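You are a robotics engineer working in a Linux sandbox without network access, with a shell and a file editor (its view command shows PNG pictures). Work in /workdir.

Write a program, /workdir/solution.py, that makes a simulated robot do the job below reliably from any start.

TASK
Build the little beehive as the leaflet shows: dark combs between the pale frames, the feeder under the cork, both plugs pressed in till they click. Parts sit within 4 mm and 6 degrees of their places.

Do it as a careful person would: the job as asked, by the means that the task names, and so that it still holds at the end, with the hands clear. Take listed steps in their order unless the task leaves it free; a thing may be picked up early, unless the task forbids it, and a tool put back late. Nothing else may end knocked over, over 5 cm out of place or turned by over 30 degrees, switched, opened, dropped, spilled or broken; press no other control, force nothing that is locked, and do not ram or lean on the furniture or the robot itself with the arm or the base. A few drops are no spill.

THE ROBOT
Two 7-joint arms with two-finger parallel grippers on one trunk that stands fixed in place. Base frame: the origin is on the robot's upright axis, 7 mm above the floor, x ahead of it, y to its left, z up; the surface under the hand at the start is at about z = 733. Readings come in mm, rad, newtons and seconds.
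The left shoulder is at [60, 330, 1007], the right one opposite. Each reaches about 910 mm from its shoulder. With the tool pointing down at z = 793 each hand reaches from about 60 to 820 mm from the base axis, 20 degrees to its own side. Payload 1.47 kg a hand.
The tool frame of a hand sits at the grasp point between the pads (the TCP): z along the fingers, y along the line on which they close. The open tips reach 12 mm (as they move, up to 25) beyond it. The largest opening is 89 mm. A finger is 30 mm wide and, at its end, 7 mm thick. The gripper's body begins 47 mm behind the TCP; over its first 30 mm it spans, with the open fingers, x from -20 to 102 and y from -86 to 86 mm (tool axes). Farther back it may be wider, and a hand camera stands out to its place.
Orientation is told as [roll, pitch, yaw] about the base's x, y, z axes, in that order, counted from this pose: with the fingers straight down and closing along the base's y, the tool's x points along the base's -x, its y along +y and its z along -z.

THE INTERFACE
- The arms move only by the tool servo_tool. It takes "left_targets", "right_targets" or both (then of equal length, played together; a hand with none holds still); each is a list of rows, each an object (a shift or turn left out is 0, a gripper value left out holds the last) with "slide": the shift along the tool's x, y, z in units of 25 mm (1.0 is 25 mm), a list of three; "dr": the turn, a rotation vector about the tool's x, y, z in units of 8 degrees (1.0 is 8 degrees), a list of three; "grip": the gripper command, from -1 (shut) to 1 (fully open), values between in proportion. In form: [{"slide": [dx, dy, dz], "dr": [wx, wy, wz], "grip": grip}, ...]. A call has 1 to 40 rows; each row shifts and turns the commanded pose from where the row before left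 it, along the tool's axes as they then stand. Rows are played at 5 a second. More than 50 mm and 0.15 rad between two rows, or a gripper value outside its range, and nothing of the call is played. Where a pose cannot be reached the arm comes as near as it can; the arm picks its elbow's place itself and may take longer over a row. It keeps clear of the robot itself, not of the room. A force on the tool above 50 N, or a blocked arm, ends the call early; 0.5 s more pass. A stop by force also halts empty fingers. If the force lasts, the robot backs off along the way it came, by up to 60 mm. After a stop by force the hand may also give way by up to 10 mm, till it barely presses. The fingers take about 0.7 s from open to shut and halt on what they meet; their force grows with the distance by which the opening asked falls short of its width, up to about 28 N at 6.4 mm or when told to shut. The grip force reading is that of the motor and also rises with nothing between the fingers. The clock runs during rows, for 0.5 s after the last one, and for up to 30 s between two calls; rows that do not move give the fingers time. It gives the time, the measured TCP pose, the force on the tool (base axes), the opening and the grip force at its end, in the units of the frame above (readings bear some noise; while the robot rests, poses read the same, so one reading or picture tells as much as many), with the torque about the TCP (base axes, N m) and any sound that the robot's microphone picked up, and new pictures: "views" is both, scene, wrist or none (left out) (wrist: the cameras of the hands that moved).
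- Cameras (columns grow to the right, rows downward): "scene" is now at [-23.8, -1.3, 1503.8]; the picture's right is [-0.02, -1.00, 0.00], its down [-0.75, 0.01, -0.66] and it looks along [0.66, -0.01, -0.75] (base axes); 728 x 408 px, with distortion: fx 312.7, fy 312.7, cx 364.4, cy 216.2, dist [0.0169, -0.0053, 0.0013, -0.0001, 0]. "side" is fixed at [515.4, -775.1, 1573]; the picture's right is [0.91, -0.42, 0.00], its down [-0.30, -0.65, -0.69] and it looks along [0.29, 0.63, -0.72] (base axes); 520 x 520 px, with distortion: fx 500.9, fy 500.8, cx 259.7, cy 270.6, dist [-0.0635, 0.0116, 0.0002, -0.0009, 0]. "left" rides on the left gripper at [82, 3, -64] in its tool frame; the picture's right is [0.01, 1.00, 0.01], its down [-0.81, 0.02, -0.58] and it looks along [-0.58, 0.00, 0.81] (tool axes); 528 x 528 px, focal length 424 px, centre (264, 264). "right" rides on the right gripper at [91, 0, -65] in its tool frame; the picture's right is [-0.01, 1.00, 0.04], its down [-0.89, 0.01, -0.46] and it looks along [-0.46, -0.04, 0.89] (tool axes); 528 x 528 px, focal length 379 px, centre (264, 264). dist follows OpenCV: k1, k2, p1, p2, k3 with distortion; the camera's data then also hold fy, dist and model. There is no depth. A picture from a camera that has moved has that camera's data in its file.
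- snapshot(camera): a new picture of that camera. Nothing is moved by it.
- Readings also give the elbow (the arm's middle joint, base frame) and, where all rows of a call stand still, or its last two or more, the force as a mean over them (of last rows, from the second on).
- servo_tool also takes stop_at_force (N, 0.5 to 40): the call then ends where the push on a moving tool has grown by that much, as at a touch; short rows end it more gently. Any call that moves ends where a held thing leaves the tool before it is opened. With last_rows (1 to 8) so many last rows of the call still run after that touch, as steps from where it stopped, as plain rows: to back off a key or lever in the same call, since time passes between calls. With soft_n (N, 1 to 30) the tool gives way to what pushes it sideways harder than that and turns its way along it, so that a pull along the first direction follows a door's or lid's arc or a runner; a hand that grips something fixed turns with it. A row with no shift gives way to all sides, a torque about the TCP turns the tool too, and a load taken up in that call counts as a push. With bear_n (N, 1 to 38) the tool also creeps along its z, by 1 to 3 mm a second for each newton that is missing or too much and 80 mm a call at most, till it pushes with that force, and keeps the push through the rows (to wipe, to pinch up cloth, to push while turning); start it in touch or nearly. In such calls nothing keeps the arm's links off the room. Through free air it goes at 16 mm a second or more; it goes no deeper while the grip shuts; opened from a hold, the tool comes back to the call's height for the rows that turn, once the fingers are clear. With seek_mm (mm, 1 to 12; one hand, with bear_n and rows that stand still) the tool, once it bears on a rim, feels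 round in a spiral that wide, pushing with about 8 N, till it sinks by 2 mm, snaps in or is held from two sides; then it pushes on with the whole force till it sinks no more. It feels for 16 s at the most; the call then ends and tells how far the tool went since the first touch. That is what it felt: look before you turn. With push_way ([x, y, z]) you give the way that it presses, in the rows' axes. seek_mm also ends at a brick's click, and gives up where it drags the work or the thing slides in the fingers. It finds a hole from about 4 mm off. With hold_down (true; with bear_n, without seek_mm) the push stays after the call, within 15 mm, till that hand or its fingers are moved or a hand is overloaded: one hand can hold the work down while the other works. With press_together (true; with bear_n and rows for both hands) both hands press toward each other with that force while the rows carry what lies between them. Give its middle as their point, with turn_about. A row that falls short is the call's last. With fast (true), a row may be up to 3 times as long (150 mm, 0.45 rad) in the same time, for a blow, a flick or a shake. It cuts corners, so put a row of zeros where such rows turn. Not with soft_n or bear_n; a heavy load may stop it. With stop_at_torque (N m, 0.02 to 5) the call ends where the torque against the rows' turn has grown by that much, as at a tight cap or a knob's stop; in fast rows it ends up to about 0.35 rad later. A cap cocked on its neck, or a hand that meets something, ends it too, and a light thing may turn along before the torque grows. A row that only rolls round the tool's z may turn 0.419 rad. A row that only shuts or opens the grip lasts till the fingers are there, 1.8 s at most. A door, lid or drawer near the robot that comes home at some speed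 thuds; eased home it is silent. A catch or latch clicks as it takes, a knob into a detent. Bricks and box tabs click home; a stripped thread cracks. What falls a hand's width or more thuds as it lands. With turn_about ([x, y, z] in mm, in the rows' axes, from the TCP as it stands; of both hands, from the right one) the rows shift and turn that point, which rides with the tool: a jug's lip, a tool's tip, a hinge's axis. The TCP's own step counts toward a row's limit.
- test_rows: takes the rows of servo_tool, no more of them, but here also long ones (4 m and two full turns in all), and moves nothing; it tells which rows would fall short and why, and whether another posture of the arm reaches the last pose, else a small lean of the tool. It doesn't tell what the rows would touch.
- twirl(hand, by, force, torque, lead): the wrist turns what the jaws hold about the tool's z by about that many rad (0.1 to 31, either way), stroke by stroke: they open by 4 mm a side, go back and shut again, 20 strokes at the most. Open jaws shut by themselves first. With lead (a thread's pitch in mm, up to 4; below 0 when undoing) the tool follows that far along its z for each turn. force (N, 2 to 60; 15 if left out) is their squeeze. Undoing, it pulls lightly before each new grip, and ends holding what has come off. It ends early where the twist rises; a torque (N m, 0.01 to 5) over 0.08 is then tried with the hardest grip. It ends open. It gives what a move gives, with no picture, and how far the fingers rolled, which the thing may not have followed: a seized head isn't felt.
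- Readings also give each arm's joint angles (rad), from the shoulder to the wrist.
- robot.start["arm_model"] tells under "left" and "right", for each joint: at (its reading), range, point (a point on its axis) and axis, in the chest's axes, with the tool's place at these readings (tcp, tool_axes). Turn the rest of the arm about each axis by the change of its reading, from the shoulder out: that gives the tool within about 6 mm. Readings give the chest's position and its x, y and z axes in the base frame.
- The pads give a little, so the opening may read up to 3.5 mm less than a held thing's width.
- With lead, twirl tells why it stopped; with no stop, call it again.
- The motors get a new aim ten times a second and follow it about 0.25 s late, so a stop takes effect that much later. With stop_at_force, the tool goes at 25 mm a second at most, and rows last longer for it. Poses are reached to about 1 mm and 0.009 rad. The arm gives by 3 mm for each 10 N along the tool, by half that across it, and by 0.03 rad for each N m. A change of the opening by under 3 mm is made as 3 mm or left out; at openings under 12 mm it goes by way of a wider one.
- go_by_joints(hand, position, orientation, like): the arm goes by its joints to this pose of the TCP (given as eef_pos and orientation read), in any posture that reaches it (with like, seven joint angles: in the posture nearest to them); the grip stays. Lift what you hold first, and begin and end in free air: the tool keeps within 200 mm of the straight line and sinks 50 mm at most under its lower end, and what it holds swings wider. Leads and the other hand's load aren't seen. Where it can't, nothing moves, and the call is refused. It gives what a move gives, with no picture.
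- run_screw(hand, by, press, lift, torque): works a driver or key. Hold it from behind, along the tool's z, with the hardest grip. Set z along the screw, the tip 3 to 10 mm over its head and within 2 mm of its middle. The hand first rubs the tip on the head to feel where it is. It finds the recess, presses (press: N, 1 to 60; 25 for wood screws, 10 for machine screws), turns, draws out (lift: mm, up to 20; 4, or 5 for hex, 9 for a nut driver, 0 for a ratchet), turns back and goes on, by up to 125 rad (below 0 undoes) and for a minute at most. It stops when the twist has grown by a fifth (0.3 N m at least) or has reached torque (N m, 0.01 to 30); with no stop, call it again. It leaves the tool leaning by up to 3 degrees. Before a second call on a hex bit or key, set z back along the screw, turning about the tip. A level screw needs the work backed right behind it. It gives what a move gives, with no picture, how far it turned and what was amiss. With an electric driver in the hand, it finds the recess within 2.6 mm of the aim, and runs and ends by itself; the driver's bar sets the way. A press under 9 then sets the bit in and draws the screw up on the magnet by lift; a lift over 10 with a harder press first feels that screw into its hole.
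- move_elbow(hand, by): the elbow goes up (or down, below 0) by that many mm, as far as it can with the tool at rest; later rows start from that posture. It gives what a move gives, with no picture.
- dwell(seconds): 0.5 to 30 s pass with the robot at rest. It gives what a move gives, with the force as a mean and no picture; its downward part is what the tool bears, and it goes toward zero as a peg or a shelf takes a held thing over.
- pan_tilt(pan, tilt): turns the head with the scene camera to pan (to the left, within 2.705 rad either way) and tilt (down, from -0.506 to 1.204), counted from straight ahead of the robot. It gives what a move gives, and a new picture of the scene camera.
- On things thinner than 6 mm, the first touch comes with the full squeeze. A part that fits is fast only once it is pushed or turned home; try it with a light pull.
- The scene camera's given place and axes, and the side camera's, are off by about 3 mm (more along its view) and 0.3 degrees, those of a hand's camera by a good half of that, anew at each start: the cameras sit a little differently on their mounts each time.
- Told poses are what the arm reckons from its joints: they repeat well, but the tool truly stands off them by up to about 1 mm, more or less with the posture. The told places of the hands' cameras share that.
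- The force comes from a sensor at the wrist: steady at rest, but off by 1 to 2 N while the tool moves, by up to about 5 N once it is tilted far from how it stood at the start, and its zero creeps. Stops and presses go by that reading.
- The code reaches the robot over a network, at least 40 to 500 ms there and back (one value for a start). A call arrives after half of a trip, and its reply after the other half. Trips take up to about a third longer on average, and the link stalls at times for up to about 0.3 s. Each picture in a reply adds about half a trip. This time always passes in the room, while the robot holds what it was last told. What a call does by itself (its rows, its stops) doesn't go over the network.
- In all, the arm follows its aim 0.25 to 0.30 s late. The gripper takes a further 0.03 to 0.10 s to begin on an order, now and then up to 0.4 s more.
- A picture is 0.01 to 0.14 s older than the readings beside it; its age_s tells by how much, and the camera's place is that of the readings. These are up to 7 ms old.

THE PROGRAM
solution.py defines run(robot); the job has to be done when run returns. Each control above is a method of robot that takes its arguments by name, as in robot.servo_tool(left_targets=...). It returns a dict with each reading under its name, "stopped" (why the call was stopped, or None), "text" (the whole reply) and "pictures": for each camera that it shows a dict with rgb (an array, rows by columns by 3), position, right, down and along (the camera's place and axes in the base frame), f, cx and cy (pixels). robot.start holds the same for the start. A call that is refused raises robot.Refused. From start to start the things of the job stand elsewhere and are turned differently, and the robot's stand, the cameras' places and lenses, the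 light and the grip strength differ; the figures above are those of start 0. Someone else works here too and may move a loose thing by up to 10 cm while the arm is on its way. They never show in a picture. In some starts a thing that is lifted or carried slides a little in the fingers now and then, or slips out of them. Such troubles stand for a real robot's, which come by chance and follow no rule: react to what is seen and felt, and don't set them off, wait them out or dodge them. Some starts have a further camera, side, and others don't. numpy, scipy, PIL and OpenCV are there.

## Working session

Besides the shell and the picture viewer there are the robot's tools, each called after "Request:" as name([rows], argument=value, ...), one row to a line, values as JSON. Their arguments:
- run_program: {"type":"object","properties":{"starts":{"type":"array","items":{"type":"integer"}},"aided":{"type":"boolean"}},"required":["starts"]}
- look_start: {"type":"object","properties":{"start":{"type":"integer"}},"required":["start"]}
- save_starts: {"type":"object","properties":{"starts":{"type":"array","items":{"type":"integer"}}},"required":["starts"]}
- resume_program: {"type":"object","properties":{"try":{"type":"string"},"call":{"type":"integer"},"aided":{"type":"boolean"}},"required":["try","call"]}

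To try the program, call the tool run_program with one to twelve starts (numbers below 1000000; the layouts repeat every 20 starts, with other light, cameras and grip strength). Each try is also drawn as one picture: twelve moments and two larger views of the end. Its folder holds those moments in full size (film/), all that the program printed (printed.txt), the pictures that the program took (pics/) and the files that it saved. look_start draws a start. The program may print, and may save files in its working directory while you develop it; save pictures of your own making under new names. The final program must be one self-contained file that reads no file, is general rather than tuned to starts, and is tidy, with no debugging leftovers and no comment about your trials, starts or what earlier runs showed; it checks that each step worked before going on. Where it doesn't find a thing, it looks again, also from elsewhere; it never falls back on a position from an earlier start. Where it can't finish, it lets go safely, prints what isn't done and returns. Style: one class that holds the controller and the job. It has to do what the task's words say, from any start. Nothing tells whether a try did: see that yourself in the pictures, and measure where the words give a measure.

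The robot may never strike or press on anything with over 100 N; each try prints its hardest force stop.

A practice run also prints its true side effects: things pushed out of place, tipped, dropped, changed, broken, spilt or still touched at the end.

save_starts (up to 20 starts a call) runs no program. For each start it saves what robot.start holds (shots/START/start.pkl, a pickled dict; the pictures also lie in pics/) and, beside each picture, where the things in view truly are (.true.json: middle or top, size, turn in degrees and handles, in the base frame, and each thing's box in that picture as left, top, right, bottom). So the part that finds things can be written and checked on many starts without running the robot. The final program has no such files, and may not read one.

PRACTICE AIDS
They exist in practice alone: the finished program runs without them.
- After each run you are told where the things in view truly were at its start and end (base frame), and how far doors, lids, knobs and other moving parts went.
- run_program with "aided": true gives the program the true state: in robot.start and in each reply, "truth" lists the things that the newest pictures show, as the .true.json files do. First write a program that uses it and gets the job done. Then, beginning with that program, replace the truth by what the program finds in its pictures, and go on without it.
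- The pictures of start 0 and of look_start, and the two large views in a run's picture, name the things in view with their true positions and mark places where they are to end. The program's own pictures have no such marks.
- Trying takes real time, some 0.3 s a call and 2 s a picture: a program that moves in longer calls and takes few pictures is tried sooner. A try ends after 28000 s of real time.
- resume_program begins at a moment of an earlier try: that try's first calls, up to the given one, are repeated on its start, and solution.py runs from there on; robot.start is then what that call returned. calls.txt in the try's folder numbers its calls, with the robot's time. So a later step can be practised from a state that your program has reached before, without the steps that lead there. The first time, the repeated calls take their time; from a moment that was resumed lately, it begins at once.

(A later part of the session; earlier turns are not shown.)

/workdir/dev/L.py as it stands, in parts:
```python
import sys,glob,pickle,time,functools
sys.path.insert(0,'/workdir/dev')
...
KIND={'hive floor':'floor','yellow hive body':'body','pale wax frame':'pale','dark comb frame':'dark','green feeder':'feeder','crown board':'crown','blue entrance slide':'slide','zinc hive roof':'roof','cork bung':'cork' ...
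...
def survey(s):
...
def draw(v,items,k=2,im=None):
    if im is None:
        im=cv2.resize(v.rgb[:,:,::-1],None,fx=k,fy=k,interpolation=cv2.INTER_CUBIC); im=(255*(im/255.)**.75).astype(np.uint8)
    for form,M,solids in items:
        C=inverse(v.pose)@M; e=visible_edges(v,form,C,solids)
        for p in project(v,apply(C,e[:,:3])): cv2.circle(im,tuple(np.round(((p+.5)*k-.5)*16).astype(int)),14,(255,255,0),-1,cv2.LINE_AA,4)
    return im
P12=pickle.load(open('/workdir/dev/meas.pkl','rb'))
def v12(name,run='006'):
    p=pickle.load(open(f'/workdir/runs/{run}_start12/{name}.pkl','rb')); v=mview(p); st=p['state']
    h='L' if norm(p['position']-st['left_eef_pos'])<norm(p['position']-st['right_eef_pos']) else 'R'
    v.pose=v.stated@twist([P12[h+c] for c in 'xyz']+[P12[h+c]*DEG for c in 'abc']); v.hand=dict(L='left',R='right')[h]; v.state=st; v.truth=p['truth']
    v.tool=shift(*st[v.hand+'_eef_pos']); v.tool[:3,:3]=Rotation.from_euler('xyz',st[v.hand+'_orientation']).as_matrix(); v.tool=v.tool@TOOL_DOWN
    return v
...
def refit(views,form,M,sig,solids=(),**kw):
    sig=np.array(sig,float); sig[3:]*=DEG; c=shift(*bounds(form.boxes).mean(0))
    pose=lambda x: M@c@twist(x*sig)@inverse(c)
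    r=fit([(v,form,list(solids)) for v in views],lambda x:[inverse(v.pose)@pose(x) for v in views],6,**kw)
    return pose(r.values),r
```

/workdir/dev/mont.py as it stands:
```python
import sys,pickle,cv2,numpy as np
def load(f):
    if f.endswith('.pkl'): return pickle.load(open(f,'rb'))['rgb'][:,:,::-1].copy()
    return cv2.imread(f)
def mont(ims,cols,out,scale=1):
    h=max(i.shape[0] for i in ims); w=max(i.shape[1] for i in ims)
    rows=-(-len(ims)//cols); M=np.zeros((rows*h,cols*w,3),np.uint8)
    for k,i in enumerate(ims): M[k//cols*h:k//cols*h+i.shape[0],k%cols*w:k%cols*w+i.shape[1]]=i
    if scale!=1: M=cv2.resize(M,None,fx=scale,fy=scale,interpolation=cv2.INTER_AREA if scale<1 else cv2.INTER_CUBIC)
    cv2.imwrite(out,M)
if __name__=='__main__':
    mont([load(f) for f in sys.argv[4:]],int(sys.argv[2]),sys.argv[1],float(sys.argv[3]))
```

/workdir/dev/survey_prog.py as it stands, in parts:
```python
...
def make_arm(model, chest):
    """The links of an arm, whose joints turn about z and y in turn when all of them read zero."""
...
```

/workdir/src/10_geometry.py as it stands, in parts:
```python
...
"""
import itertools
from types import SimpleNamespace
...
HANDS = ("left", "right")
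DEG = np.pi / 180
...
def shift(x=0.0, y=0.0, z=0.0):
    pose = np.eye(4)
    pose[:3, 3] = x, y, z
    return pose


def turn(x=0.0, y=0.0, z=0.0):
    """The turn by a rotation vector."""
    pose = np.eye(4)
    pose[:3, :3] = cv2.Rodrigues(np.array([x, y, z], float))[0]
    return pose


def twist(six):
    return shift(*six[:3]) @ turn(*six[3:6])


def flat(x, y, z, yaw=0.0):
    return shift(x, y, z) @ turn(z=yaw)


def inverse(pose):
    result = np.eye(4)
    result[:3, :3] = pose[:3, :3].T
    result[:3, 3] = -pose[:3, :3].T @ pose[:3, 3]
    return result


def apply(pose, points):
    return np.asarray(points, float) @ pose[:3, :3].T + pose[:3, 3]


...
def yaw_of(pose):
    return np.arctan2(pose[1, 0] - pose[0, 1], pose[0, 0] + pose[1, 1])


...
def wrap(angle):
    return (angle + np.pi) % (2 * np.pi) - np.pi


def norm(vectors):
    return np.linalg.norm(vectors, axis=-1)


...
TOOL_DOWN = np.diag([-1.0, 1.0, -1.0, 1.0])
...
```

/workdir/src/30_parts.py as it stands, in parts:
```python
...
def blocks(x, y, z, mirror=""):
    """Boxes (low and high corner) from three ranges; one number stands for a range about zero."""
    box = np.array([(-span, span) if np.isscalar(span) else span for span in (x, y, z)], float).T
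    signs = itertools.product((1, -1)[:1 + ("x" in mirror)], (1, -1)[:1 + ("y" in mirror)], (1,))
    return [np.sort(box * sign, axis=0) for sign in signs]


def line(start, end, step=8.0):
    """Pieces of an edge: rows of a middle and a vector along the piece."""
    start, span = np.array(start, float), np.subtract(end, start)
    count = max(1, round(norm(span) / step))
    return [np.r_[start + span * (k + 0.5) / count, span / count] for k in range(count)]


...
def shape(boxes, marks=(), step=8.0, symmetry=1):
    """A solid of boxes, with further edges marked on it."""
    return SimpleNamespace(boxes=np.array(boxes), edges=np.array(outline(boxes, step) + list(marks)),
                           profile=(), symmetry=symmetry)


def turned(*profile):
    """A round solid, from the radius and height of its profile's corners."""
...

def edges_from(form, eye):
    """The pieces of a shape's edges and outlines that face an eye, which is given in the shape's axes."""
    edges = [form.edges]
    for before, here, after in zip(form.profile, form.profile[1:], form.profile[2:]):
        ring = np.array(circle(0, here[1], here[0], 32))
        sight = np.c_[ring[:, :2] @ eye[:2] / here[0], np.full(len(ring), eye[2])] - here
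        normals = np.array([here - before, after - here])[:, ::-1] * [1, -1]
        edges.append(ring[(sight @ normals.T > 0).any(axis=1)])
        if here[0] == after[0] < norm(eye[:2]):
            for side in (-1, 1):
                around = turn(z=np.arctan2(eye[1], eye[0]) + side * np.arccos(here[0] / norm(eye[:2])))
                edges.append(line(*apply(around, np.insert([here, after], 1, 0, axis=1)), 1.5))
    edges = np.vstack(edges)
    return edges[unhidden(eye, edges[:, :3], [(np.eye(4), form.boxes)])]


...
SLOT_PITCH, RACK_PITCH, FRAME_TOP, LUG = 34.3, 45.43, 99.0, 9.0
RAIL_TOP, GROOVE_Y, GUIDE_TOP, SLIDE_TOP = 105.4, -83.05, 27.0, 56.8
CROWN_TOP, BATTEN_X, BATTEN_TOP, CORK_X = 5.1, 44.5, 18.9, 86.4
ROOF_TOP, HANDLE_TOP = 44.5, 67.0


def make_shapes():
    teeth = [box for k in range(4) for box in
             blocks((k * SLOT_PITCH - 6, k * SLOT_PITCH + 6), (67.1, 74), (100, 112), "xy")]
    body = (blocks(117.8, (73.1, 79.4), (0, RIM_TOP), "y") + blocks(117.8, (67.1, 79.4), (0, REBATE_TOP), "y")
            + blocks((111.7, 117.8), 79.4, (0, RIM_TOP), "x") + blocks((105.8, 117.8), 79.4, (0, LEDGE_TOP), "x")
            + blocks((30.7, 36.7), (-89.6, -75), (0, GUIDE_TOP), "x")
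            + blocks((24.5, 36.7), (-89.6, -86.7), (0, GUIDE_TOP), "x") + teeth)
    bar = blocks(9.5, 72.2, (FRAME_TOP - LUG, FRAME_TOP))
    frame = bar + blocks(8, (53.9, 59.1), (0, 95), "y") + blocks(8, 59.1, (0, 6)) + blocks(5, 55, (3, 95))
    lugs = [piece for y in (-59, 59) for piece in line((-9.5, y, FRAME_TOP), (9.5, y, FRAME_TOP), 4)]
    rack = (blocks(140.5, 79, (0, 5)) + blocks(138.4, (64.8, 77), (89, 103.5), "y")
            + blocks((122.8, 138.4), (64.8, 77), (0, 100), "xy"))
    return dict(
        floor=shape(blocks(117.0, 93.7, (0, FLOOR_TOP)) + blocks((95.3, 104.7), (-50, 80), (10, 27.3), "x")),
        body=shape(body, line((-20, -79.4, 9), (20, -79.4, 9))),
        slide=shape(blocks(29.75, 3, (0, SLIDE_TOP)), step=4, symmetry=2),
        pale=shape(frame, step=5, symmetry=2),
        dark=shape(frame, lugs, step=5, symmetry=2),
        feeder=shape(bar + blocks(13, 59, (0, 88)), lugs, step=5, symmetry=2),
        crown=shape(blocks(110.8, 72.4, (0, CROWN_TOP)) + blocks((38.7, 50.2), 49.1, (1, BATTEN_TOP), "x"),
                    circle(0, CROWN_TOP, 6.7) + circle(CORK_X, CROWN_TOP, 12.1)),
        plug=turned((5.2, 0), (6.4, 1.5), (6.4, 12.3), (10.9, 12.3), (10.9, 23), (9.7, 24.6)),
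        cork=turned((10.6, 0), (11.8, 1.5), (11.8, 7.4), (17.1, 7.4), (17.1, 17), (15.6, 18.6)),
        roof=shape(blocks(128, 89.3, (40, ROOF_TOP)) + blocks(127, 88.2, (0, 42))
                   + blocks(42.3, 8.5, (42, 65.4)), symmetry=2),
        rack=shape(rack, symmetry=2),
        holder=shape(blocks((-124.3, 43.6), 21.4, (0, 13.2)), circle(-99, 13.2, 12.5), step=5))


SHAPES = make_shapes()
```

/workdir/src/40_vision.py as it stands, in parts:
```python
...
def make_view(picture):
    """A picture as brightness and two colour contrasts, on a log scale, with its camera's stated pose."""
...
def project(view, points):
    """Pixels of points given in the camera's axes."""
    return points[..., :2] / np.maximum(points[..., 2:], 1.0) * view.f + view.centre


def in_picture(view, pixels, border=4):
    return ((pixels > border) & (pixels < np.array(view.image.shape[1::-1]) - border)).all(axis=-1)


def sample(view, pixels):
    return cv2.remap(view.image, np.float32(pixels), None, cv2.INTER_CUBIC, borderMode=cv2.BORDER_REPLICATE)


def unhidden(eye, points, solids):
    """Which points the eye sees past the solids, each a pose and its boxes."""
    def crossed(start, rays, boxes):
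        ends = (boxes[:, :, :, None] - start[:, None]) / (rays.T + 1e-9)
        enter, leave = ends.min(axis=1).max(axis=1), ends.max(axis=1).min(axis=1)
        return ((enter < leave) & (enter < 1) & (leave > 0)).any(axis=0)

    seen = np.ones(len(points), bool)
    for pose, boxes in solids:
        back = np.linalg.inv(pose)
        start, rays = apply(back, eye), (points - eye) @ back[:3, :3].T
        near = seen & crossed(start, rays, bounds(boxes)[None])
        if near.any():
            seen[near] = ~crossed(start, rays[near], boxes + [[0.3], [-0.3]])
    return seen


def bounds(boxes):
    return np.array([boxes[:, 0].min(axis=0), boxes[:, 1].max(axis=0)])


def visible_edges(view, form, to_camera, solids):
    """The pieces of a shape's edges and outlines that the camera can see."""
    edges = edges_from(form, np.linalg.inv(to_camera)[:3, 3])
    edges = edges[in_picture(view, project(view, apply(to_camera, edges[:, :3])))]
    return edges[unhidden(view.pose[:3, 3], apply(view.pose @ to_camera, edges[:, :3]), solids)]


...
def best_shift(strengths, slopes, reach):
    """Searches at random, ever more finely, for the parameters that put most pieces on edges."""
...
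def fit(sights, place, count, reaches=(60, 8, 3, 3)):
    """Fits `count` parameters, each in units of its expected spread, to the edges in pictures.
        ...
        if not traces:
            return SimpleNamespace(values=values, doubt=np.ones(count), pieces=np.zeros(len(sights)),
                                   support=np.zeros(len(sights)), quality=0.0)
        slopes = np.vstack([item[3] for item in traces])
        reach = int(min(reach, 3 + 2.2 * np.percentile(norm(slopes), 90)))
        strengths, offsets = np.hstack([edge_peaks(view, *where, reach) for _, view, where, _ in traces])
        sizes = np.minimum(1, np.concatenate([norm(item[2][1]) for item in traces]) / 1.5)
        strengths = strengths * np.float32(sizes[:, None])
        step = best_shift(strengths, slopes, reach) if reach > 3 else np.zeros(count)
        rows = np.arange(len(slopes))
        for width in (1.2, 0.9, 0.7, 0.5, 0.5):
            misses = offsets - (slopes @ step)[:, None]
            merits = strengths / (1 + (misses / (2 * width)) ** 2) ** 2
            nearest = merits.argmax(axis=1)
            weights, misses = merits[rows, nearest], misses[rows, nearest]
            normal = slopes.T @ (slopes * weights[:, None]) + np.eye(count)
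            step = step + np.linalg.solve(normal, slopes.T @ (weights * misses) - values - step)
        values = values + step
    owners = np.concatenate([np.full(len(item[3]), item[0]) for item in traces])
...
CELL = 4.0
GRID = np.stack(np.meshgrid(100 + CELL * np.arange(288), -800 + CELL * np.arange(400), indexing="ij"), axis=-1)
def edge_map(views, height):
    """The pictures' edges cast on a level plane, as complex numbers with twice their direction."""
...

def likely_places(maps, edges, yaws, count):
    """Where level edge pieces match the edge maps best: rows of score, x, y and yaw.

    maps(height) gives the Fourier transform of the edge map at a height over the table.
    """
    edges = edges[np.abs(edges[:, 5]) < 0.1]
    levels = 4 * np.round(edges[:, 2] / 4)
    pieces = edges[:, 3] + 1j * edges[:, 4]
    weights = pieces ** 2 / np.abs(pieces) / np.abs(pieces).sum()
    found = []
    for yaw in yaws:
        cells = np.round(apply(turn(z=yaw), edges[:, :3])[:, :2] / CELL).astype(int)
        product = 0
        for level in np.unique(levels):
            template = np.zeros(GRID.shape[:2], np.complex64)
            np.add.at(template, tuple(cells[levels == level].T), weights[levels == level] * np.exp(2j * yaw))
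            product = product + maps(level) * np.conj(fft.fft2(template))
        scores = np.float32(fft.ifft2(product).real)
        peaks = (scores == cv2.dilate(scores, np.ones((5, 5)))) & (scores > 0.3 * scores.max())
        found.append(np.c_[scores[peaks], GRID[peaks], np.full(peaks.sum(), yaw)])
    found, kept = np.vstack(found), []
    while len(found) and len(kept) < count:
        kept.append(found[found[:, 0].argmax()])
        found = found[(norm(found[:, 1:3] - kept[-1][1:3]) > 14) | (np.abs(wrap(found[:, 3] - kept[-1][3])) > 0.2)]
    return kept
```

View /workdir/v/a.png

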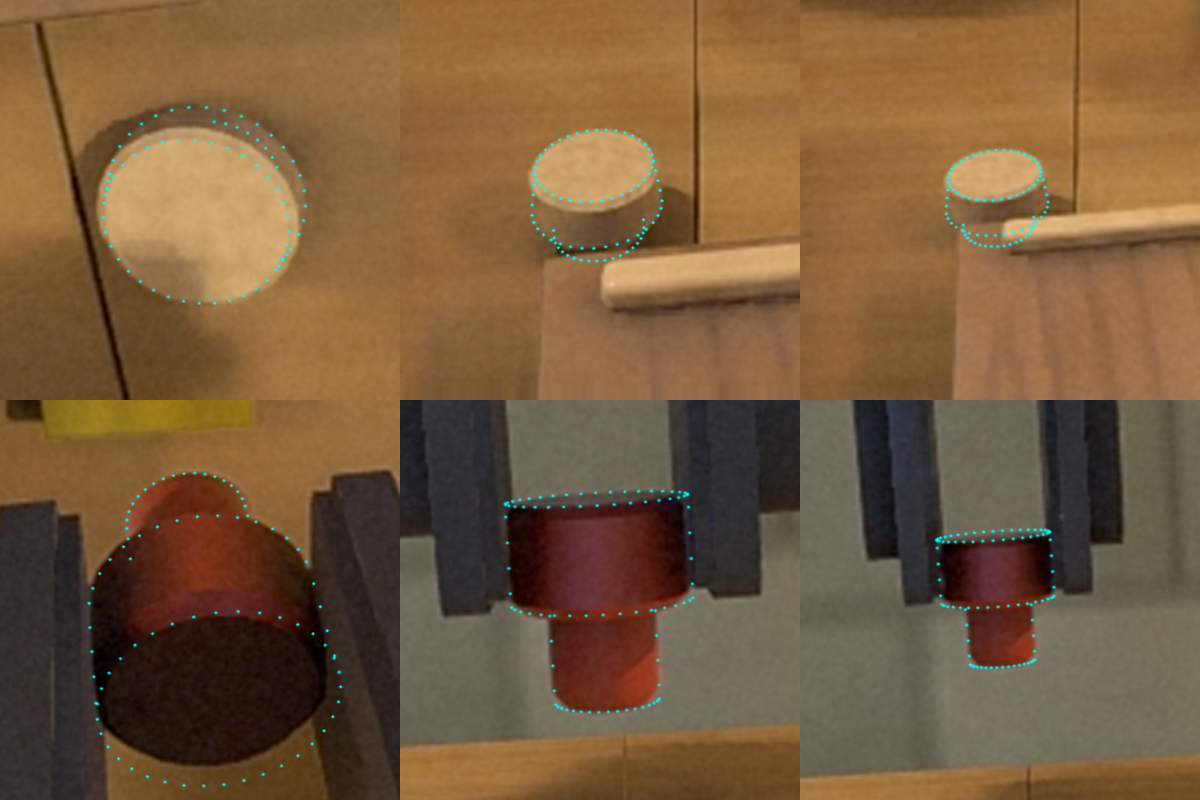

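```bash
cd /workdir/dev && sed -i 's/f.drums/f.profile/g' L.py && python3 t.py | grep -v '^crown\|^roof'
```

```text
[376.12 166.52 732.33] 0.5378981728095272 [0.53 0.52 0.55 0.58 0.56]
cork r 10.6->11.1 (0.26); r 11.8->12.4 (0.24); r 15.6->15.4 (0.32); r 17.1->16.9 (0.38); z 1.5->1.5 (0.24); z 7.4->7.0 (0.45); z 17.0->15.9 (0.41); z 18.6->18.4 (0.32)
[597.26 337.51 732.33] 0.42575381119939076 [0.45 0.34 0.51 0.45 0.44 0.41]
plug r 5.2->3.9 (0.06); r 6.4->5.5 (0.08); r 9.7->10.9 (0.16); r 10.9->10.8 (0.18); z 1.5->1.8 (0.07); z 12.3->14.3 (0.15); z 23.0->24.3 (0.19); z 24.6->24.4 (0.16)
cork0 [-0.4   0.37 -1.33 -0.41  0.16  0.  ] 0.5964150411594966
cork1 [-0.63  0.4   0.2  -0.32  0.16  0.  ] 0.6785026176592153
cork2 [-0.73  0.59  0.46 -0.07  0.01  0.  ] 0.5052849883382119
red0 [-0.05  0.68 -1.56 -0.76  0.06  0.  ] 0.5669627589015903
red1 [ 0.08  0.63 -0.55 -0.07  0.36  0.  ] 0.5516204468226341
red2 [-0.29  1.03  0.16 -1.45 -0.2   0.  ] 0.5499325933345119
[962.12 300.77 737.12] [ 962.75 -111.75  724.83] [1011.56   93.23  810.87] [1016.66  290.84  807.56]
```

```bash
cd /workdir && python3 - <<'E'
s=open('/workdir/src/30_parts.py').read()
s=s.replace("turned((10.6, 0), (11.8, 1.5), (11.8, 7.4), (17.1, 7.4), (17.1, 17), (15.6, 18.6))","turned((10.8, 0), (11.9, 1.5), (11.9, 7.1), (17, 7.1), (17, 16.3), (15.4, 18.5))")
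s=s.replace('''        rack=shape(rack, symmetry=2),
''','''        rack=shape(rack, symmetry=2),
        full_rack=shape(rack + [box + seat[:3, 3] for seat in RACK_SEATS for box in bar], symmetry=2),
        leaflet=shape(blocks(206, (0, 320), (0, 2)), rules, step=16),
''')
s=s.replace('''    return dict(
        floor=''','''    rules = [piece for y in (95, 187) for piece in line((-195, y, 2), (195, y, 2), 16)]
    return dict(
        floor=''')
s=s.replace("ROOF_TOP, HANDLE_TOP = 44.5, 67.0\n","ROOF_TOP, HANDLE_TOP = 44.5, 67.0\nRACK_SEATS = [shift((k - 2.5) * RACK_PITCH, 0, RAIL_TOP + LUG - FRAME_TOP) for k in range(6)]\n")
s=s.replace('''def edges_from(''','''def resized(form, scale):
    return SimpleNamespace(boxes=form.boxes * scale, edges=form.edges * scale,
                           profile=np.multiply(form.profile, scale), symmetry=form.symmetry)


def edges_from(''')
s+='''
def tip_of(gap):
    """How far the finger tips reach beyond the TCP."""
    return np.interp(gap, [0, 20, 40, 60, 89], [24.1, 24.9, 23.7, 20.7, 12.1])


def finger_boxes(gap):
    tip, side = tip_of(gap), gap / 2
    return np.array(blocks(15.5, (side, side + 7), (tip - 40, tip - 2.5), "y")
                    + blocks(13, (side, side + 7), (tip - 5, tip), "y")
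                    + blocks(8.5, (side, side + 14.5), (tip - 45, tip - 9.5), "y")
                    + blocks(13, (side - 2, side + 20), (tip - 58, tip - 40), "y"))


def gripper_boxes(gap, camera):
    return np.array([*finger_boxes(gap), *blocks(15, 55 + 0.37 * gap, (-75, -36)), *blocks(21, 55, (-80, -45)),
                     *blocks(38, 55, (-190, -75)), *blocks((-52, 0), 18, (-115, -67)),
                     *blocks((0, camera[0]), 8, (-140, camera[2] - 10)), camera + [[-18, -24, -36], [30, 24, 10]]])

'''
open('/workdir/src/30_parts.py','w').write(s)

s=open('/workdir/src/40_vision.py').read()
a=s.index("def unhidden("); b=s.index("def visible_edges(")
sol=s[a:b]; s=s[:a]+s[b:]
open('/workdir/src/25_solids.py','w').write('''
# ---------------------------------------------------------------- solids made of boxes

'''+sol+'''def separation(poses, boxes, other_pose, other_boxes):
    """For each of a solid's poses, at least how far it stays from another solid (below zero: overlap)."""
    relative = inverse(other_pose) @ np.reshape(poses, (-1, 4, 4))
    own = relative[:, :3, :3].transpose(0, 2, 1)
    crossed = np.cross(own[:, :, None], np.eye(3)).reshape(-1, 9, 3) + 1e-9
    axes = np.hstack([own, np.broadcast_to(np.eye(3), own.shape), crossed / norm(crossed)[..., None]])
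    axes = axes.transpose(0, 2, 1)
    middles = (boxes.mean(axis=1) @ own + relative[:, None, :3, 3]) @ axes
    radii = (boxes[:, 1] - boxes[:, 0]) / 2 @ np.abs(own @ axes)
    other_middles = other_boxes.mean(axis=1) @ axes
    other_radii = (other_boxes[:, 1] - other_boxes[:, 0]) / 2 @ np.abs(axes)
    gaps = np.abs(middles[:, :, None] - other_middles[:, None]) - radii[:, :, None] - other_radii[:, None]
    return gaps.max(axis=3).min(axis=(1, 2))


def distance(points, pose, boxes):
    """How far points lie outside a solid."""
    local = apply(inverse(pose), points)[..., None, :]
    return norm(local - np.clip(local, boxes[:, 0], boxes[:, 1])).min(axis=-1)

''')
s=s.replace('''        step = best_shift(strengths, slopes, reach) if reach > 3 else np.zeros(count)
        rows = np.arange(len(slopes))
        for width in (1.2, 0.9, 0.7, 0.5, 0.5):''','''        searched = reach > 3 and count <= 8
        step = best_shift(strengths, slopes, reach) if searched else np.zeros(count)
        rows = np.arange(len(slopes))
        for width in np.geomspace(1 if searched else reach / 3, 0.5, 6):''')
s=s.replace('''def visible_edges(''','''def colours_at(views, points):
    """The middling colour of each point over the views that show it."""
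    pixels = [project(view, apply(inverse(view.pose), points)) for view in views]
    colours = np.array([sample(view, where[None])[0] for view, where in zip(views, pixels)])
    seen = np.array([in_picture(view, where) & unhidden(view.pose[:3, 3], points, [view.fingers])
                     for view, where in zip(views, pixels)])
    return np.ma.median(np.ma.array(colours, mask=np.repeat(~seen[..., None], 3, axis=2)), axis=0).filled(np.nan)


def visible_edges(''')
a=s.index("def likely_places(")
s=s[:a]+'''def likely_places(maps, edges, yaws):
    """Where level edge pieces match the edge maps: rows of x, y, yaw and score, the best first.

    maps(height) gives the Fourier transform of the edge map at a height over the table.
    """
    edges = edges[np.abs(edges[:, 5]) < 0.3 * norm(edges[:, 3:])]
    levels = 3 * np.round(edges[:, 2] / 3)
    pieces = edges[:, 3] + 1j * edges[:, 4]
    weights = pieces ** 2 / np.abs(pieces) / np.abs(pieces).sum()
    found = []
    for yaw in yaws:
        cells = np.round(apply(turn(z=yaw), edges[:, :3])[:, :2] / CELL).astype(int)
        product = 0
        for level in np.unique(levels):
            template = np.zeros(GRID.shape[:2], np.complex64)
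            np.add.at(template, tuple(cells[levels == level].T), weights[levels == level] * np.exp(2j * yaw))
            product = product + maps(level) * np.conj(fft.fft2(template))
        scores = np.float32(fft.ifft2(product).real)
        peaks = (scores == cv2.dilate(scores, np.ones((5, 5)))) & (scores >= 0.3 * scores.max())
        found.append(np.c_[GRID[peaks], np.full(peaks.sum(), yaw), scores[peaks]])
    found = np.vstack(found)
    return found[np.argsort(-found[:, 3])[:20000]]


def edges_from_above(form, rest):
    """The pieces of a resting shape that a view from above shows, in the axes of the table."""
    edges = edges_from(form, apply(inverse(rest), [0, 0, 600]))
    return np.c_[apply(rest, edges[:, :3]), edges[:, 3:] @ rest[:3, :3].T]

'''
open('/workdir/src/40_vision.py','w').write(s)
E
sed -i 's/^import itertools/import functools\nimport itertools/' src/10_geometry.py
cat > src/50_builder.py <<'E'

# ---------------------------------------------------------------- the controller and the job

class HiveBuilder:
    def __init__(self, robot):
        self.robot = robot
        self.reading = robot.start
        self.arms = {hand: make_arm(robot.start["arm_model"][hand], np.array(robot.start["chest position"]))
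                     for hand in HANDS}
        self.mounts = {hand: shift(88, 0, -65) @ turn(y=-0.55) @ turn(z=np.pi / 2) for hand in HANDS}
        self.mount_errors = {hand: np.eye(4) for hand in HANDS}
        self.table, self.scale = 740.0, 0.965
        self.parts = {}
        self.held = None

    # ------------------------------------------------------------ readings

    def tool(self, hand):
        pose = shift(*self.reading[hand + "_eef_pos"])
        pose[:3, :3] = Rotation.from_euler("xyz", self.reading[hand + "_orientation"]).as_matrix()
        return pose @ TOOL_DOWN

    def joints(self, hand):
        return np.array(self.reading[hand + "_joint angles"])

    def gap(self, hand):
        return self.reading[hand + "_finger_gap"]

    def force(self, hand):
        return np.array(self.reading[hand + "_ft_force"])

E
cat > src/55_seeing.py <<'E'
    # ------------------------------------------------------------ seeing

    def picture(self, hand):
        view = make_view(self.robot.snapshot(camera=hand)["pictures"][hand])
        view.hand, view.pose = hand, view.stated @ self.mount_errors[hand]
        view.fingers = self.tool(hand), finger_boxes(self.gap(hand)) + [[-1.5], [1.5]]
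        self.mounts[hand] = inverse(self.tool(hand)) @ view.pose
        return view

    def sized(self, pose):
        """A pose with nominal lengths, brought to the kit's scale."""
        return shift(*(self.scale - 1) * pose[:3, 3]) @ pose

    def add_part(self, name, pose=None):
        kind = name.split()[0]
        self.parts[name] = SimpleNamespace(name=name, kind=kind, pose=pose, form=resized(SHAPES[kind], self.scale))
        return self.parts[name]

    def others(self, *parts):
        return [other for other in self.parts.values()
                if other.pose is not None and not any(other is part for part in parts)]

    def match(self, part, views, guess, spread, pivot=None):
        """Fits a part's pose near a guess. The spread is in mm and degrees, along the pivot's axes."""
        if pivot is None:
            pivot = shift(*apply(guess, bounds(part.form.boxes).mean(axis=0)))
        ways = np.diag(np.multiply(spread, [1, 1, 1, DEG, DEG, DEG]))[np.flatnonzero(spread)]
        solids = [(other.pose, other.form.boxes) for other in self.others(part)]
        before, after = np.array([inverse(view.pose) @ pivot for view in views]), inverse(pivot) @ guess
        result = fit([(view, part.form, solids + [view.fingers]) for view in views],
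                     lambda values: before @ twist(values @ ways) @ after, len(ways))
        result.pose = pivot @ twist(result.values @ ways) @ after
        result.merit = np.sum(result.support - 0.3 * result.pieces)
        return result

    def edge_maps(self, views):
        return functools.cache(lambda height: fft.fft2(np.complex64(edge_map(views, self.table + height))))

    def candidates(self, part, views, maps, rest, count):
        """The poses, with their scores, at which a part resting in a certain way may lie."""
        symmetry = part.form.symmetry
        yaws = np.arange(0, 360 / symmetry, 3) * DEG if symmetry else [0]
        places = likely_places(maps, edges_from_above(part.form, rest), yaws)
        if part.kind in TINTS:
            top = apply(rest, bounds(part.form.boxes))[:, 2].max()
            middles = np.c_[places[:, :2], np.full(len(places), self.table + 0.75 * top)]
            places = places[TINTS[part.kind](*colours_at(views, middles).T[1:])]
        found = []
        while len(places) and len(found) < count:
            x, y, yaw, score = places[0]
            places = places[(norm(places[:, :2] - [x, y]) > 14) | (np.abs(wrap(places[:, 2] - yaw)) > 0.2)]
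            pose = flat(x, y, self.table, yaw) @ rest
            if all(separation(pose, part.form.boxes, other.pose, other.form.boxes)[0] > -4.5
                   for other in self.others(part) if other.kind != "holder"):
                found.append((pose, score))
        return found

    def find(self, part, views, maps, rests=(np.eye(4),), count=3):
        """The best match of a part anywhere on the table."""
        return max((self.match(part, views, pose, (3, 3, 1, 0, 0, 2 * bool(part.form.symmetry)))
                    for rest in rests for pose, _ in self.candidates(part, views, maps, rest, count)),
                   key=lambda result: result.quality, default=None)

    def calibrate(self, views):
        """Fits the cameras' mounts, the table's height and the kit's scale together with the parts' places."""
        parts = self.others()

        def state(values):
            errors = {hand: self.mount_errors[hand] @ twist(six * [3, 3, 4, 0.004, 0.004, 0.004])
                      for hand, six in zip(HANDS, values[2:14].reshape(2, 6))}
            poses = [part.pose @ flat(3 * x, 3 * y, 5 * values[0], yaw * DEG)
                     for part, (x, y, yaw) in zip(parts, values[14:].reshape(-1, 3))]
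            return self.table + 5 * values[0], self.scale + 0.01 * values[1], errors, poses

        def place(values):
            _, scale, errors, poses = state(values)
            cameras = np.array([inverse(view.stated @ errors[view.hand]) for view in views])
            return np.vstack([cameras @ pose @ np.diag([scale, scale, scale, 1]) for pose in poses])

        result = fit([(view, SHAPES[part.kind], [(o.pose, o.form.boxes) for o in self.others(part)] + [view.fingers])
                      for part in parts for view in views], place, 14 + 3 * len(parts), (9, 6, 4, 3, 3))
        self.table, self.scale, self.mount_errors, poses = state(result.values)
        for part, pose in zip(parts, poses):
            self.add_part(part.name, pose)
        for view in views:
            view.pose = view.stated @ self.mount_errors[view.hand]
        return result

    def find_table(self, views):
        """A first measure of the table's height and the kit's scale, from the roof."""
        found = []
        for self.table, self.scale in itertools.product(range(716, 770, 12), (0.92, 0.965, 1.01)):
            roof = self.add_part("roof")
            for pose, score in self.candidates(roof, views, self.edge_maps(views), np.eye(4), 1):
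                found.append((score, self.scale, pose))
        _, scale, pose = max(found, key=lambda item: item[0])
        cameras = np.array([inverse(view.pose) @ pose for view in views])
        spread = np.array([3, 3, 5, 1.5 * DEG])
        values = fit([(view, SHAPES["roof"], [view.fingers]) for view in views], lambda values: cameras
                     @ flat(*values[:4] * spread) @ np.diag([scale + 0.02 * values[4]] * 3 + [1]), 5).values
        self.table, self.scale = pose[2, 3] + values[2] * spread[2], scale + 0.02 * values[4]

E
cat >> src/30_parts.py <<'E'

# Tests on the two colour contrasts: red against green, and yellow against blue.
TINTS = dict(slide=lambda red, yellow: (red < -0.12) & (yellow < 0.05),
             feeder=lambda red, yellow: (red < -0.15) & (yellow > -0.25),
             plug=lambda red, yellow: red - 0.5 * yellow > 0.6)

E
cat >> dev/L.py <<'E'
def offline(s):
    st,vs,tr=survey(s); B=HiveBuilder(SimpleNamespace(start=st))
    for h in HANDS: B.mounts[h]=inverse(B.tool(h))@make_view(st['pictures'][h]).pose
    for v in vs: v.fingers=(v.pose@inverse(B.mounts[v.hand]),finger_boxes(89)+[[-1.5],[1.5]])
    return B,vs,tr
def terr(B,p,tr):
    c=apply(p.pose,bounds(p.form.boxes).mean(0)); ts=[t for t in tr if KIND.get(t['name'])==p.kind]
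    if not ts: return c.round(0)
    t=min(ts,key=lambda t:norm(c-t['centre'])); n=p.form.symmetry
    return np.r_[c-t['centre'],wrap((yaw_of(p.pose)-t['yaw']*DEG)*n)/DEG/max(n,1)].round(1)
E
cat > dev/t.py <<'E'
from L import *
for s in map(int,sys.argv[1:]):
    B,vs,tr=offline(s); t0=time.time(); o=[]
    B.find_table(vs); o.append(f'{s} z {B.table:.1f} s {B.scale:.3f} t {time.time()-t0:.0f}')
    maps=B.edge_maps(vs)
    for k in ('roof','crown','floor','body','full_rack'):
        p=B.add_part(k); r=B.find(p,vs,maps); p.pose=r.pose; o.append(f'{r.quality:.2f}')
    r=B.calibrate(vs); o.append(f'cal q {r.quality:.2f} z {B.table:.1f} s {B.scale:.3f} {B.mount_errors["left"][:3,3]} {B.mount_errors["right"][:3,3]} t {time.time()-t0:.0f}')
    r=B.calibrate(vs); o.append(f'cal q {r.quality:.2f} z {B.table:.1f} s {B.scale:.3f} {B.mount_errors["left"][:3,3]} {B.mount_errors["right"][:3,3]}\n   ')
    o+=[f'{p.name} {terr(B,p,tr)}' for p in B.others()[:4]]
    print(*o,flush=True)
E
cd dev && export OMP_NUM_THREADS=1 OPENBLAS_NUM_THREADS=1 && (python3 t.py 40 41 42 43 & python3 t.py 45 46 47 48; wait)
```

```text
Traceback (most recent call last):
  File "/workdir/dev/t.py", line 1, in <module>
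    from L import *
  File "/workdir/dev/L.py", line 3, in <module>
    for f in sorted(glob.glob('/workdir/src/[1-8]*.py')): exec(compile(open(f).read(),f,'exec'))
                                                               ~~~~~~~^^^^^^^^^^^^^^^^^^^^^^^^^
  File "/workdir/src/55_seeing.py", line 3
    def picture(self, hand):
IndentationError: unexpected indent
Traceback (most recent call last):
  File "/workdir/dev/t.py", line 1, in <module>
    from L import *
  File "/workdir/dev/L.py", line 3, in <module>
    for f in sorted(glob.glob('/workdir/src/[1-8]*.py')): exec(compile(open(f).read(),f,'exec'))
                                                               ~~~~~~~^^^^^^^^^^^^^^^^^^^^^^^^^
  File "/workdir/src/55_seeing.py", line 3
    def picture(self, hand):
IndentationError: unexpected indent
```

```bash
cd /workdir/dev && python3 - <<'E'
s=open('L.py').read()
s=s.replace("for f in sorted(glob.glob('/workdir/src/[1-8]*.py')): exec(compile(open(f).read(),f,'exec'))","""_src=''.join(open(f).read() for f in sorted(glob.glob('/workdir/src/[1-8]*.py'))); open('/tmp/all.py','w').write(_src); exec(compile(_src,'/tmp/all.py','exec'))""").replace("import sys,glob","import os; os.environ['OMP_NUM_THREADS']=os.environ['OPENBLAS_NUM_THREADS']='1'\nimport sys,glob")
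open('L.py','w').write(s)
E
(python3 t.py 40 41 42 43 & python3 t.py 45 46 47 48; wait)
```

```text
45 z 727.5 s 0.943 t 5 0.49 0.49 0.38 0.43 0.37 cal q 0.54 z 731.0 s 0.935 [-1.    0.97  0.23] [-0.36  2.27 -1.13] t 10 cal q 0.54 z 731.0 s 0.935 [-1.    0.97  0.23] [-0.37  2.25 -1.15]
    roof [ 0.  -0.3 -0.4  0.2] crown [-1.4  0.4  5.8 -0.3] floor [-0.1  0.2  0.4  0.1] body [0.3 0.7 0.4 0.3]
40 z 734.6 s 0.937 t 6 0.54 0.48 0.40 0.60 0.47 cal q 0.67 z 733.2 s 0.933 [-0.68 -0.92  1.92] [-3.02  0.92  1.92] t 12 cal q 0.67 z 733.2 s 0.933 [-0.72 -0.91  1.95] [-2.99  0.92  1.93]
    roof [-0.   1.1 -1.3 -0.4] crown [ 0.9  0.7 -0.9  0.2] floor [ 0.   0.4 -1.2 -0. ] body [   4.7   -8.    -1.1 -179.8]
46 z 738.6 s 0.996 t 7 0.55 0.57 0.52 0.58 0.48 cal q 0.60 z 738.7 s 0.997 [-0.06  0.88  0.42] [-1.35  0.91  0.55] t 13 cal q 0.60 z 738.7 s 0.997 [-0.04  0.94  0.41] [-1.37  0.95  0.56]
    roof [-1.1  0.6  1.3  0.3] crown [-0.3  0.3  1.3 -0.2] floor [ 0.4 -0.5  0.9  0.2] body [  10.5    4.9    1.2 -179.8]
41 z 736.3 s 0.994 t 8 0.52 0.55 0.46 0.67 0.56 cal q 0.65 z 738.1 s 0.993 [-0.45 -0.45 -1.55] [-0.14  1.12 -1.01] t 14 cal q 0.65 z 738.1 s 0.993 [-0.45 -0.45 -1.56] [-0.15  1.12 -1.01]
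    roof [-0.4 -0.1 -0.4 -0.2] crown [-0.3  0.1 -0.9  0.2] floor [-0.5  0.6 -0.9  0.6] body [  5.8  -8.9   1.3 179.8]
47 z 739.9 s 0.962 t 7 0.63 0.63 0.57 0.70 0.58 cal q 0.68 z 739.1 s 0.960 [-0.33  0.93  0.88] [-0.23 -0.32  0.75] t 13 cal q 0.68 z 739.1 s 0.960 [-0.37  0.95  0.9 ] [-0.23 -0.34  0.75]
    roof [-0.2  1.  -1.6 -0.2] crown [-0.3  0.4  1.   0.2] floor [-0.8  0.4 -1.  -0.3] body [   9.     4.5   -0.4 -179.9]
42 z 739.8 s 0.947 t 7 0.56 0.63 0.57 0.61 0.54 cal q 0.67 z 741.7 s 0.945 [ 0.72 -0.81 -1.75] [-0.4   0.47 -1.53] t 13 cal q 0.67 z 741.7 s 0.945 [ 0.73 -0.83 -1.76] [-0.41  0.46 -1.53]
    roof [ 0.9 -1.3 -0.4 -0.4] crown [ 0.9 -1.4  1.5 -0.1] floor [ 1.6 -0.7  0.7  0.3] body [-0.3 -0.7  0.9 -0. ]
48 z 740.3 s 0.968 t 6 0.42 0.59 0.52 0.51 0.46 cal q 0.60 z 742.1 s 0.962 [1.88 0.81 3.42] [-1.07  2.71 -0.54] t 12 cal q 0.60 z 742.1 s 0.962 [1.88 0.85 3.43] [-1.07  2.72 -0.54]
    roof [ 0.2  0.5  0.5 -0.1] crown [-0.4  0.2  0.3 -0.4] floor [-0.2 -0.1 -1.1  0.4] body [0.5 0.  0.4 0.2]
43 z 743.2 s 0.939 t 6 0.57 0.67 0.59 0.52 0.47 cal q 0.62 z 744.2 s 0.940 [-0.09 -1.76 -0.86] [-1.68 -0.51 -2.65] t 11 cal q 0.62 z 744.1 s 0.940 [-0.09 -1.76 -0.85] [-1.7  -0.52 -2.64]
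    roof [0.7 0.3 0.9 0.1] crown [ 1.7 -0.3  0.8 -0.5] floor [1.1 0.6 0.2 0.2] body [ 2.2 -1.  -0.7  0.2]
```

```bash
cd /workdir/dev && python3 - <<'E'
s=open('../src/55_seeing.py').read()
s=s.replace("""poses = [part.pose @ flat(3 * x, 3 * y, 5 * values[0], yaw * DEG)
                     for part, (x, y, yaw) in zip(parts, values[14:].reshape(-1, 3))]
            return self.table + 5 * values[0], self.scale""","""table = self.table + 5 * values[0]
            poses = [flat(*part.pose[:2, 3] + 3 * change[:2], table, yaw_of(part.pose) + change[2] * DEG)
                     for part, change in zip(parts, values[14:].reshape(-1, 3))]
            return table, self.scale""")
open('../src/55_seeing.py','w').write(s)
E
cat >> L.py <<'E'
def calibrated(s):
    B,vs,tr=offline(s); B.table,B.scale,B.mount_errors,poses=pickle.load(open(f'/tmp/cal{s}.pkl','rb'))
    for k,p in poses.items(): B.add_part(k,p)
    for v in vs: v.pose=v.stated@B.mount_errors[v.hand]
    return B,vs,tr
def cropat(v,P,items,k=3,size=(300,300)):
    return cv2.getRectSubPix(draw(v,items,k),size,tuple(k*project(v,apply(inverse(v.pose),P))))
E
cat > t.py <<'E'
from L import *
for s in map(int,sys.argv[1:]):
    B,vs,tr=offline(s); t0=time.time(); o=[s]
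    B.find_table(vs)
    maps=B.edge_maps(vs)
    for k in ('roof','crown','floor','body','full_rack'):
        p=B.add_part(k); r=B.find(p,vs,maps); p.pose=r.pose; o.append(f'{r.quality:.2f}')
    r=B.calibrate(vs); o.append(f'q {r.quality:.2f} z {B.table:.1f} s {B.scale:.3f}')
    o+=[f'{p.name} {terr(B,p,tr)}' for p in B.others()[:4] if abs(terr(B,p,tr)).max()>2]
    pickle.dump((B.table,B.scale,B.mount_errors,{p.name:p.pose for p in B.others()}),open(f'/tmp/cal{s}.pkl','wb'))
    b=B.parts['body']; m=[B.match(b,vs,b.pose@turn(z=a),(.3,.3,0,0,0,.1)) for a in (0,np.pi)]
    print(*o,round(m[0].merit-m[1].merit,1),flush=True)
E
(python3 t.py $(seq 40 49) & python3 t.py $(seq 50 59); wait) | sort
cat > t.py <<'E'
from L import *
ims=[]
for s in (40,41,46,47):
    B,vs,tr=calibrated(s); b=B.parts['body']; M=b.pose@turn(z=np.pi*(abs(terr(B,b,tr)[3])>90)); P=apply(M,[0,-80,10])
    sol=[(o.pose,o.form.boxes) for o in B.others()]
    ok=[v for v in vs if in_picture(v,project(v,apply(inverse(v.pose),P))) and apply(inverse(M),v.pose[:3,3])[1]<-80]
    ims+=([cropat(v,P,[(b.form,M,[v.fingers]+[(o.pose,o.form.boxes) for o in B.others(b)])]) for v in ok]+[np.zeros((300,300,3),np.uint8)]*5)[:5]
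mont(ims,5,'../v/a.png')
E
python3 t.py
```

```text
40 0.54 0.48 0.40 0.60 0.47 q 0.69 z 733.3 s 0.933 body [   4.5   -7.8   -0.6 -179.8] -61.9
41 0.52 0.55 0.46 0.67 0.56 q 0.67 z 737.8 s 0.994 body [  6.2  -8.9  -0.5 179.7] -60.5
42 0.56 0.63 0.57 0.61 0.54 q 0.67 z 741.8 s 0.944 28.4
43 0.57 0.67 0.59 0.52 0.47 q 0.61 z 742.4 s 0.940 38.8
44 0.46 0.53 0.48 0.52 0.44 q 0.61 z 733.3 s 0.976 30.8
45 0.49 0.49 0.38 0.43 0.37 q 0.57 z 731.0 s 0.935 23.6
46 0.55 0.57 0.52 0.58 0.48 q 0.63 z 737.4 s 0.997 body [  10.5    5.     0.3 -179.9] -47.9
47 0.63 0.63 0.57 0.70 0.58 q 0.71 z 741.0 s 0.960 body [   8.6    4.6    0.8 -179.8] -78.7
48 0.42 0.59 0.52 0.51 0.46 q 0.62 z 740.6 s 0.962 -3.9
49 0.49 0.54 0.48 0.55 0.45 q 0.60 z 740.9 s 0.978 body [  10.4   -1.4    0.7 -179.7] -39.3
50 0.57 0.44 0.44 0.51 0.42 q 0.64 z 746.4 s 0.963 34.3
51 0.52 0.50 0.43 0.44 0.36 q 0.57 z 742.0 s 0.973 crown [-2.1  0.2  0.2  0.5] 30.5
52 0.46 0.56 0.41 0.52 0.43 q 0.64 z 732.2 s 1.002 31.7
53 0.56 0.55 0.50 0.60 0.47 q 0.63 z 734.5 s 1.002 body [  9.9   4.    1.7 179.7] -49.0
54 0.57 0.52 0.54 0.53 0.50 q 0.61 z 736.0 s 0.998 body [  8.1   6.8   1.9 179.9] -65.9
55 0.59 0.57 0.51 0.64 0.54 q 0.71 z 746.9 s 0.965 28.9
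56 0.59 0.52 0.46 0.58 0.46 q 0.67 z 731.4 s 0.969 roof [-0.2  2.4 -0.9 -0. ] 29.0
57 0.63 0.64 0.60 0.63 0.50 q 0.72 z 749.2 s 0.936 46.5
58 0.57 0.56 0.50 0.64 0.46 q 0.65 z 735.5 s 0.945 body [  9.3   1.8  -0.6 179.9] -45.8
59 0.50 0.53 0.49 0.57 0.47 q 0.60 z 750.2 s 1.004 body [   3.6   -9.4    0.5 -179.9] -20.5
```

View /workdir/v/a.png

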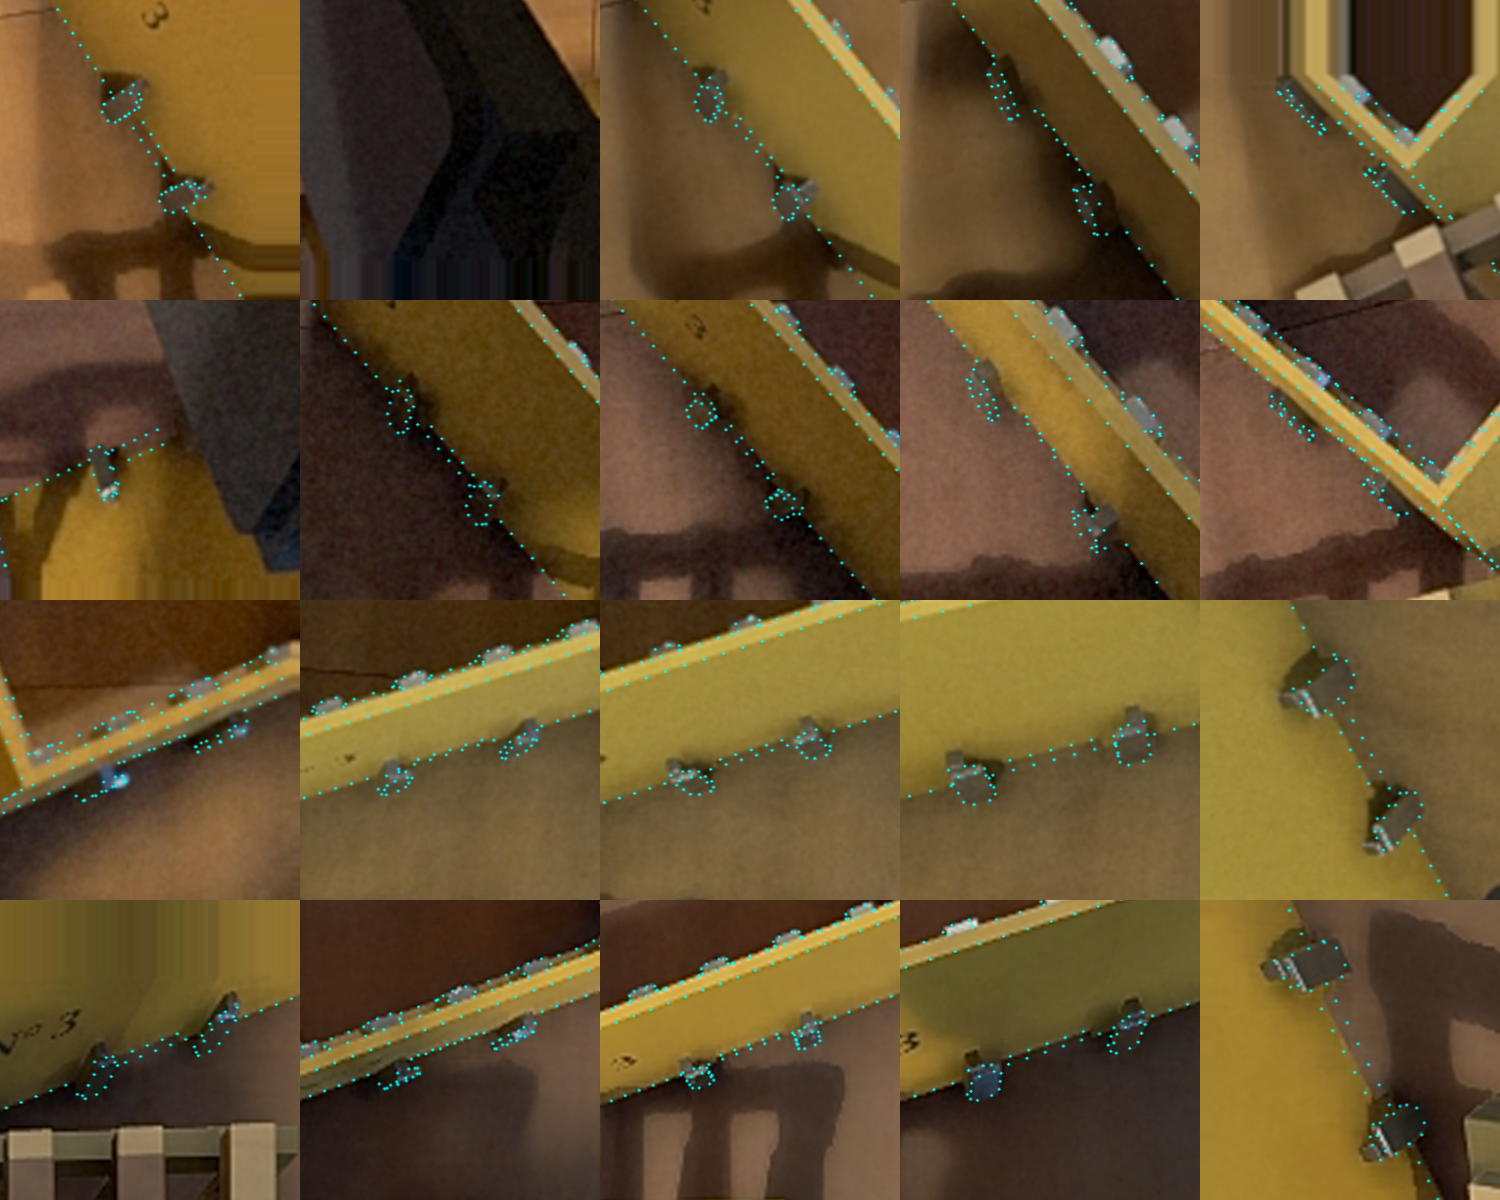

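```bash
cd /workdir/dev && cat > t.py <<'E'
from L import *
import vis0
vs=[v12(f'guide{i}','007') for i in range(4)]
t=[t for t in vs[0].truth if 'body' in t['name']][0]
M,r=refit(vs,SHAPES['body'],flat(*t['centre'][:2],P12['z'],t['yaw']*DEG)@shift(0,5.1),(2,2,1,0,0,1)); print(r.quality,r.values,t)
ims=[cropat(v,apply(M,[0,-83,18]),[(SHAPES['body'],M,[])],3.5,(800,460)) for v in vs]
print([apply(inverse(M),v.pose[:3,3]).round() for v in vs])
mont(ims,2,'../v/a.png')
E
python3 t.py
```

```text
0.18313673284424165 [ 0.14 -0.26 -0.66  0.    0.    1.6 ] {'name': 'yellow hive body', 'centre': [538.0, -33.0, 955.0], 'size': [236.0, 169.0, 119.0], 'yaw': 150.0, 'tilt': 2, 'foot_top_z': [892.0, 1018.0]}
[array([  13., -221.,  302.]), array([ 125., -203.,  247.]), array([ -13., -155.,  394.]), array([ -13., -155.,  394.])]
```

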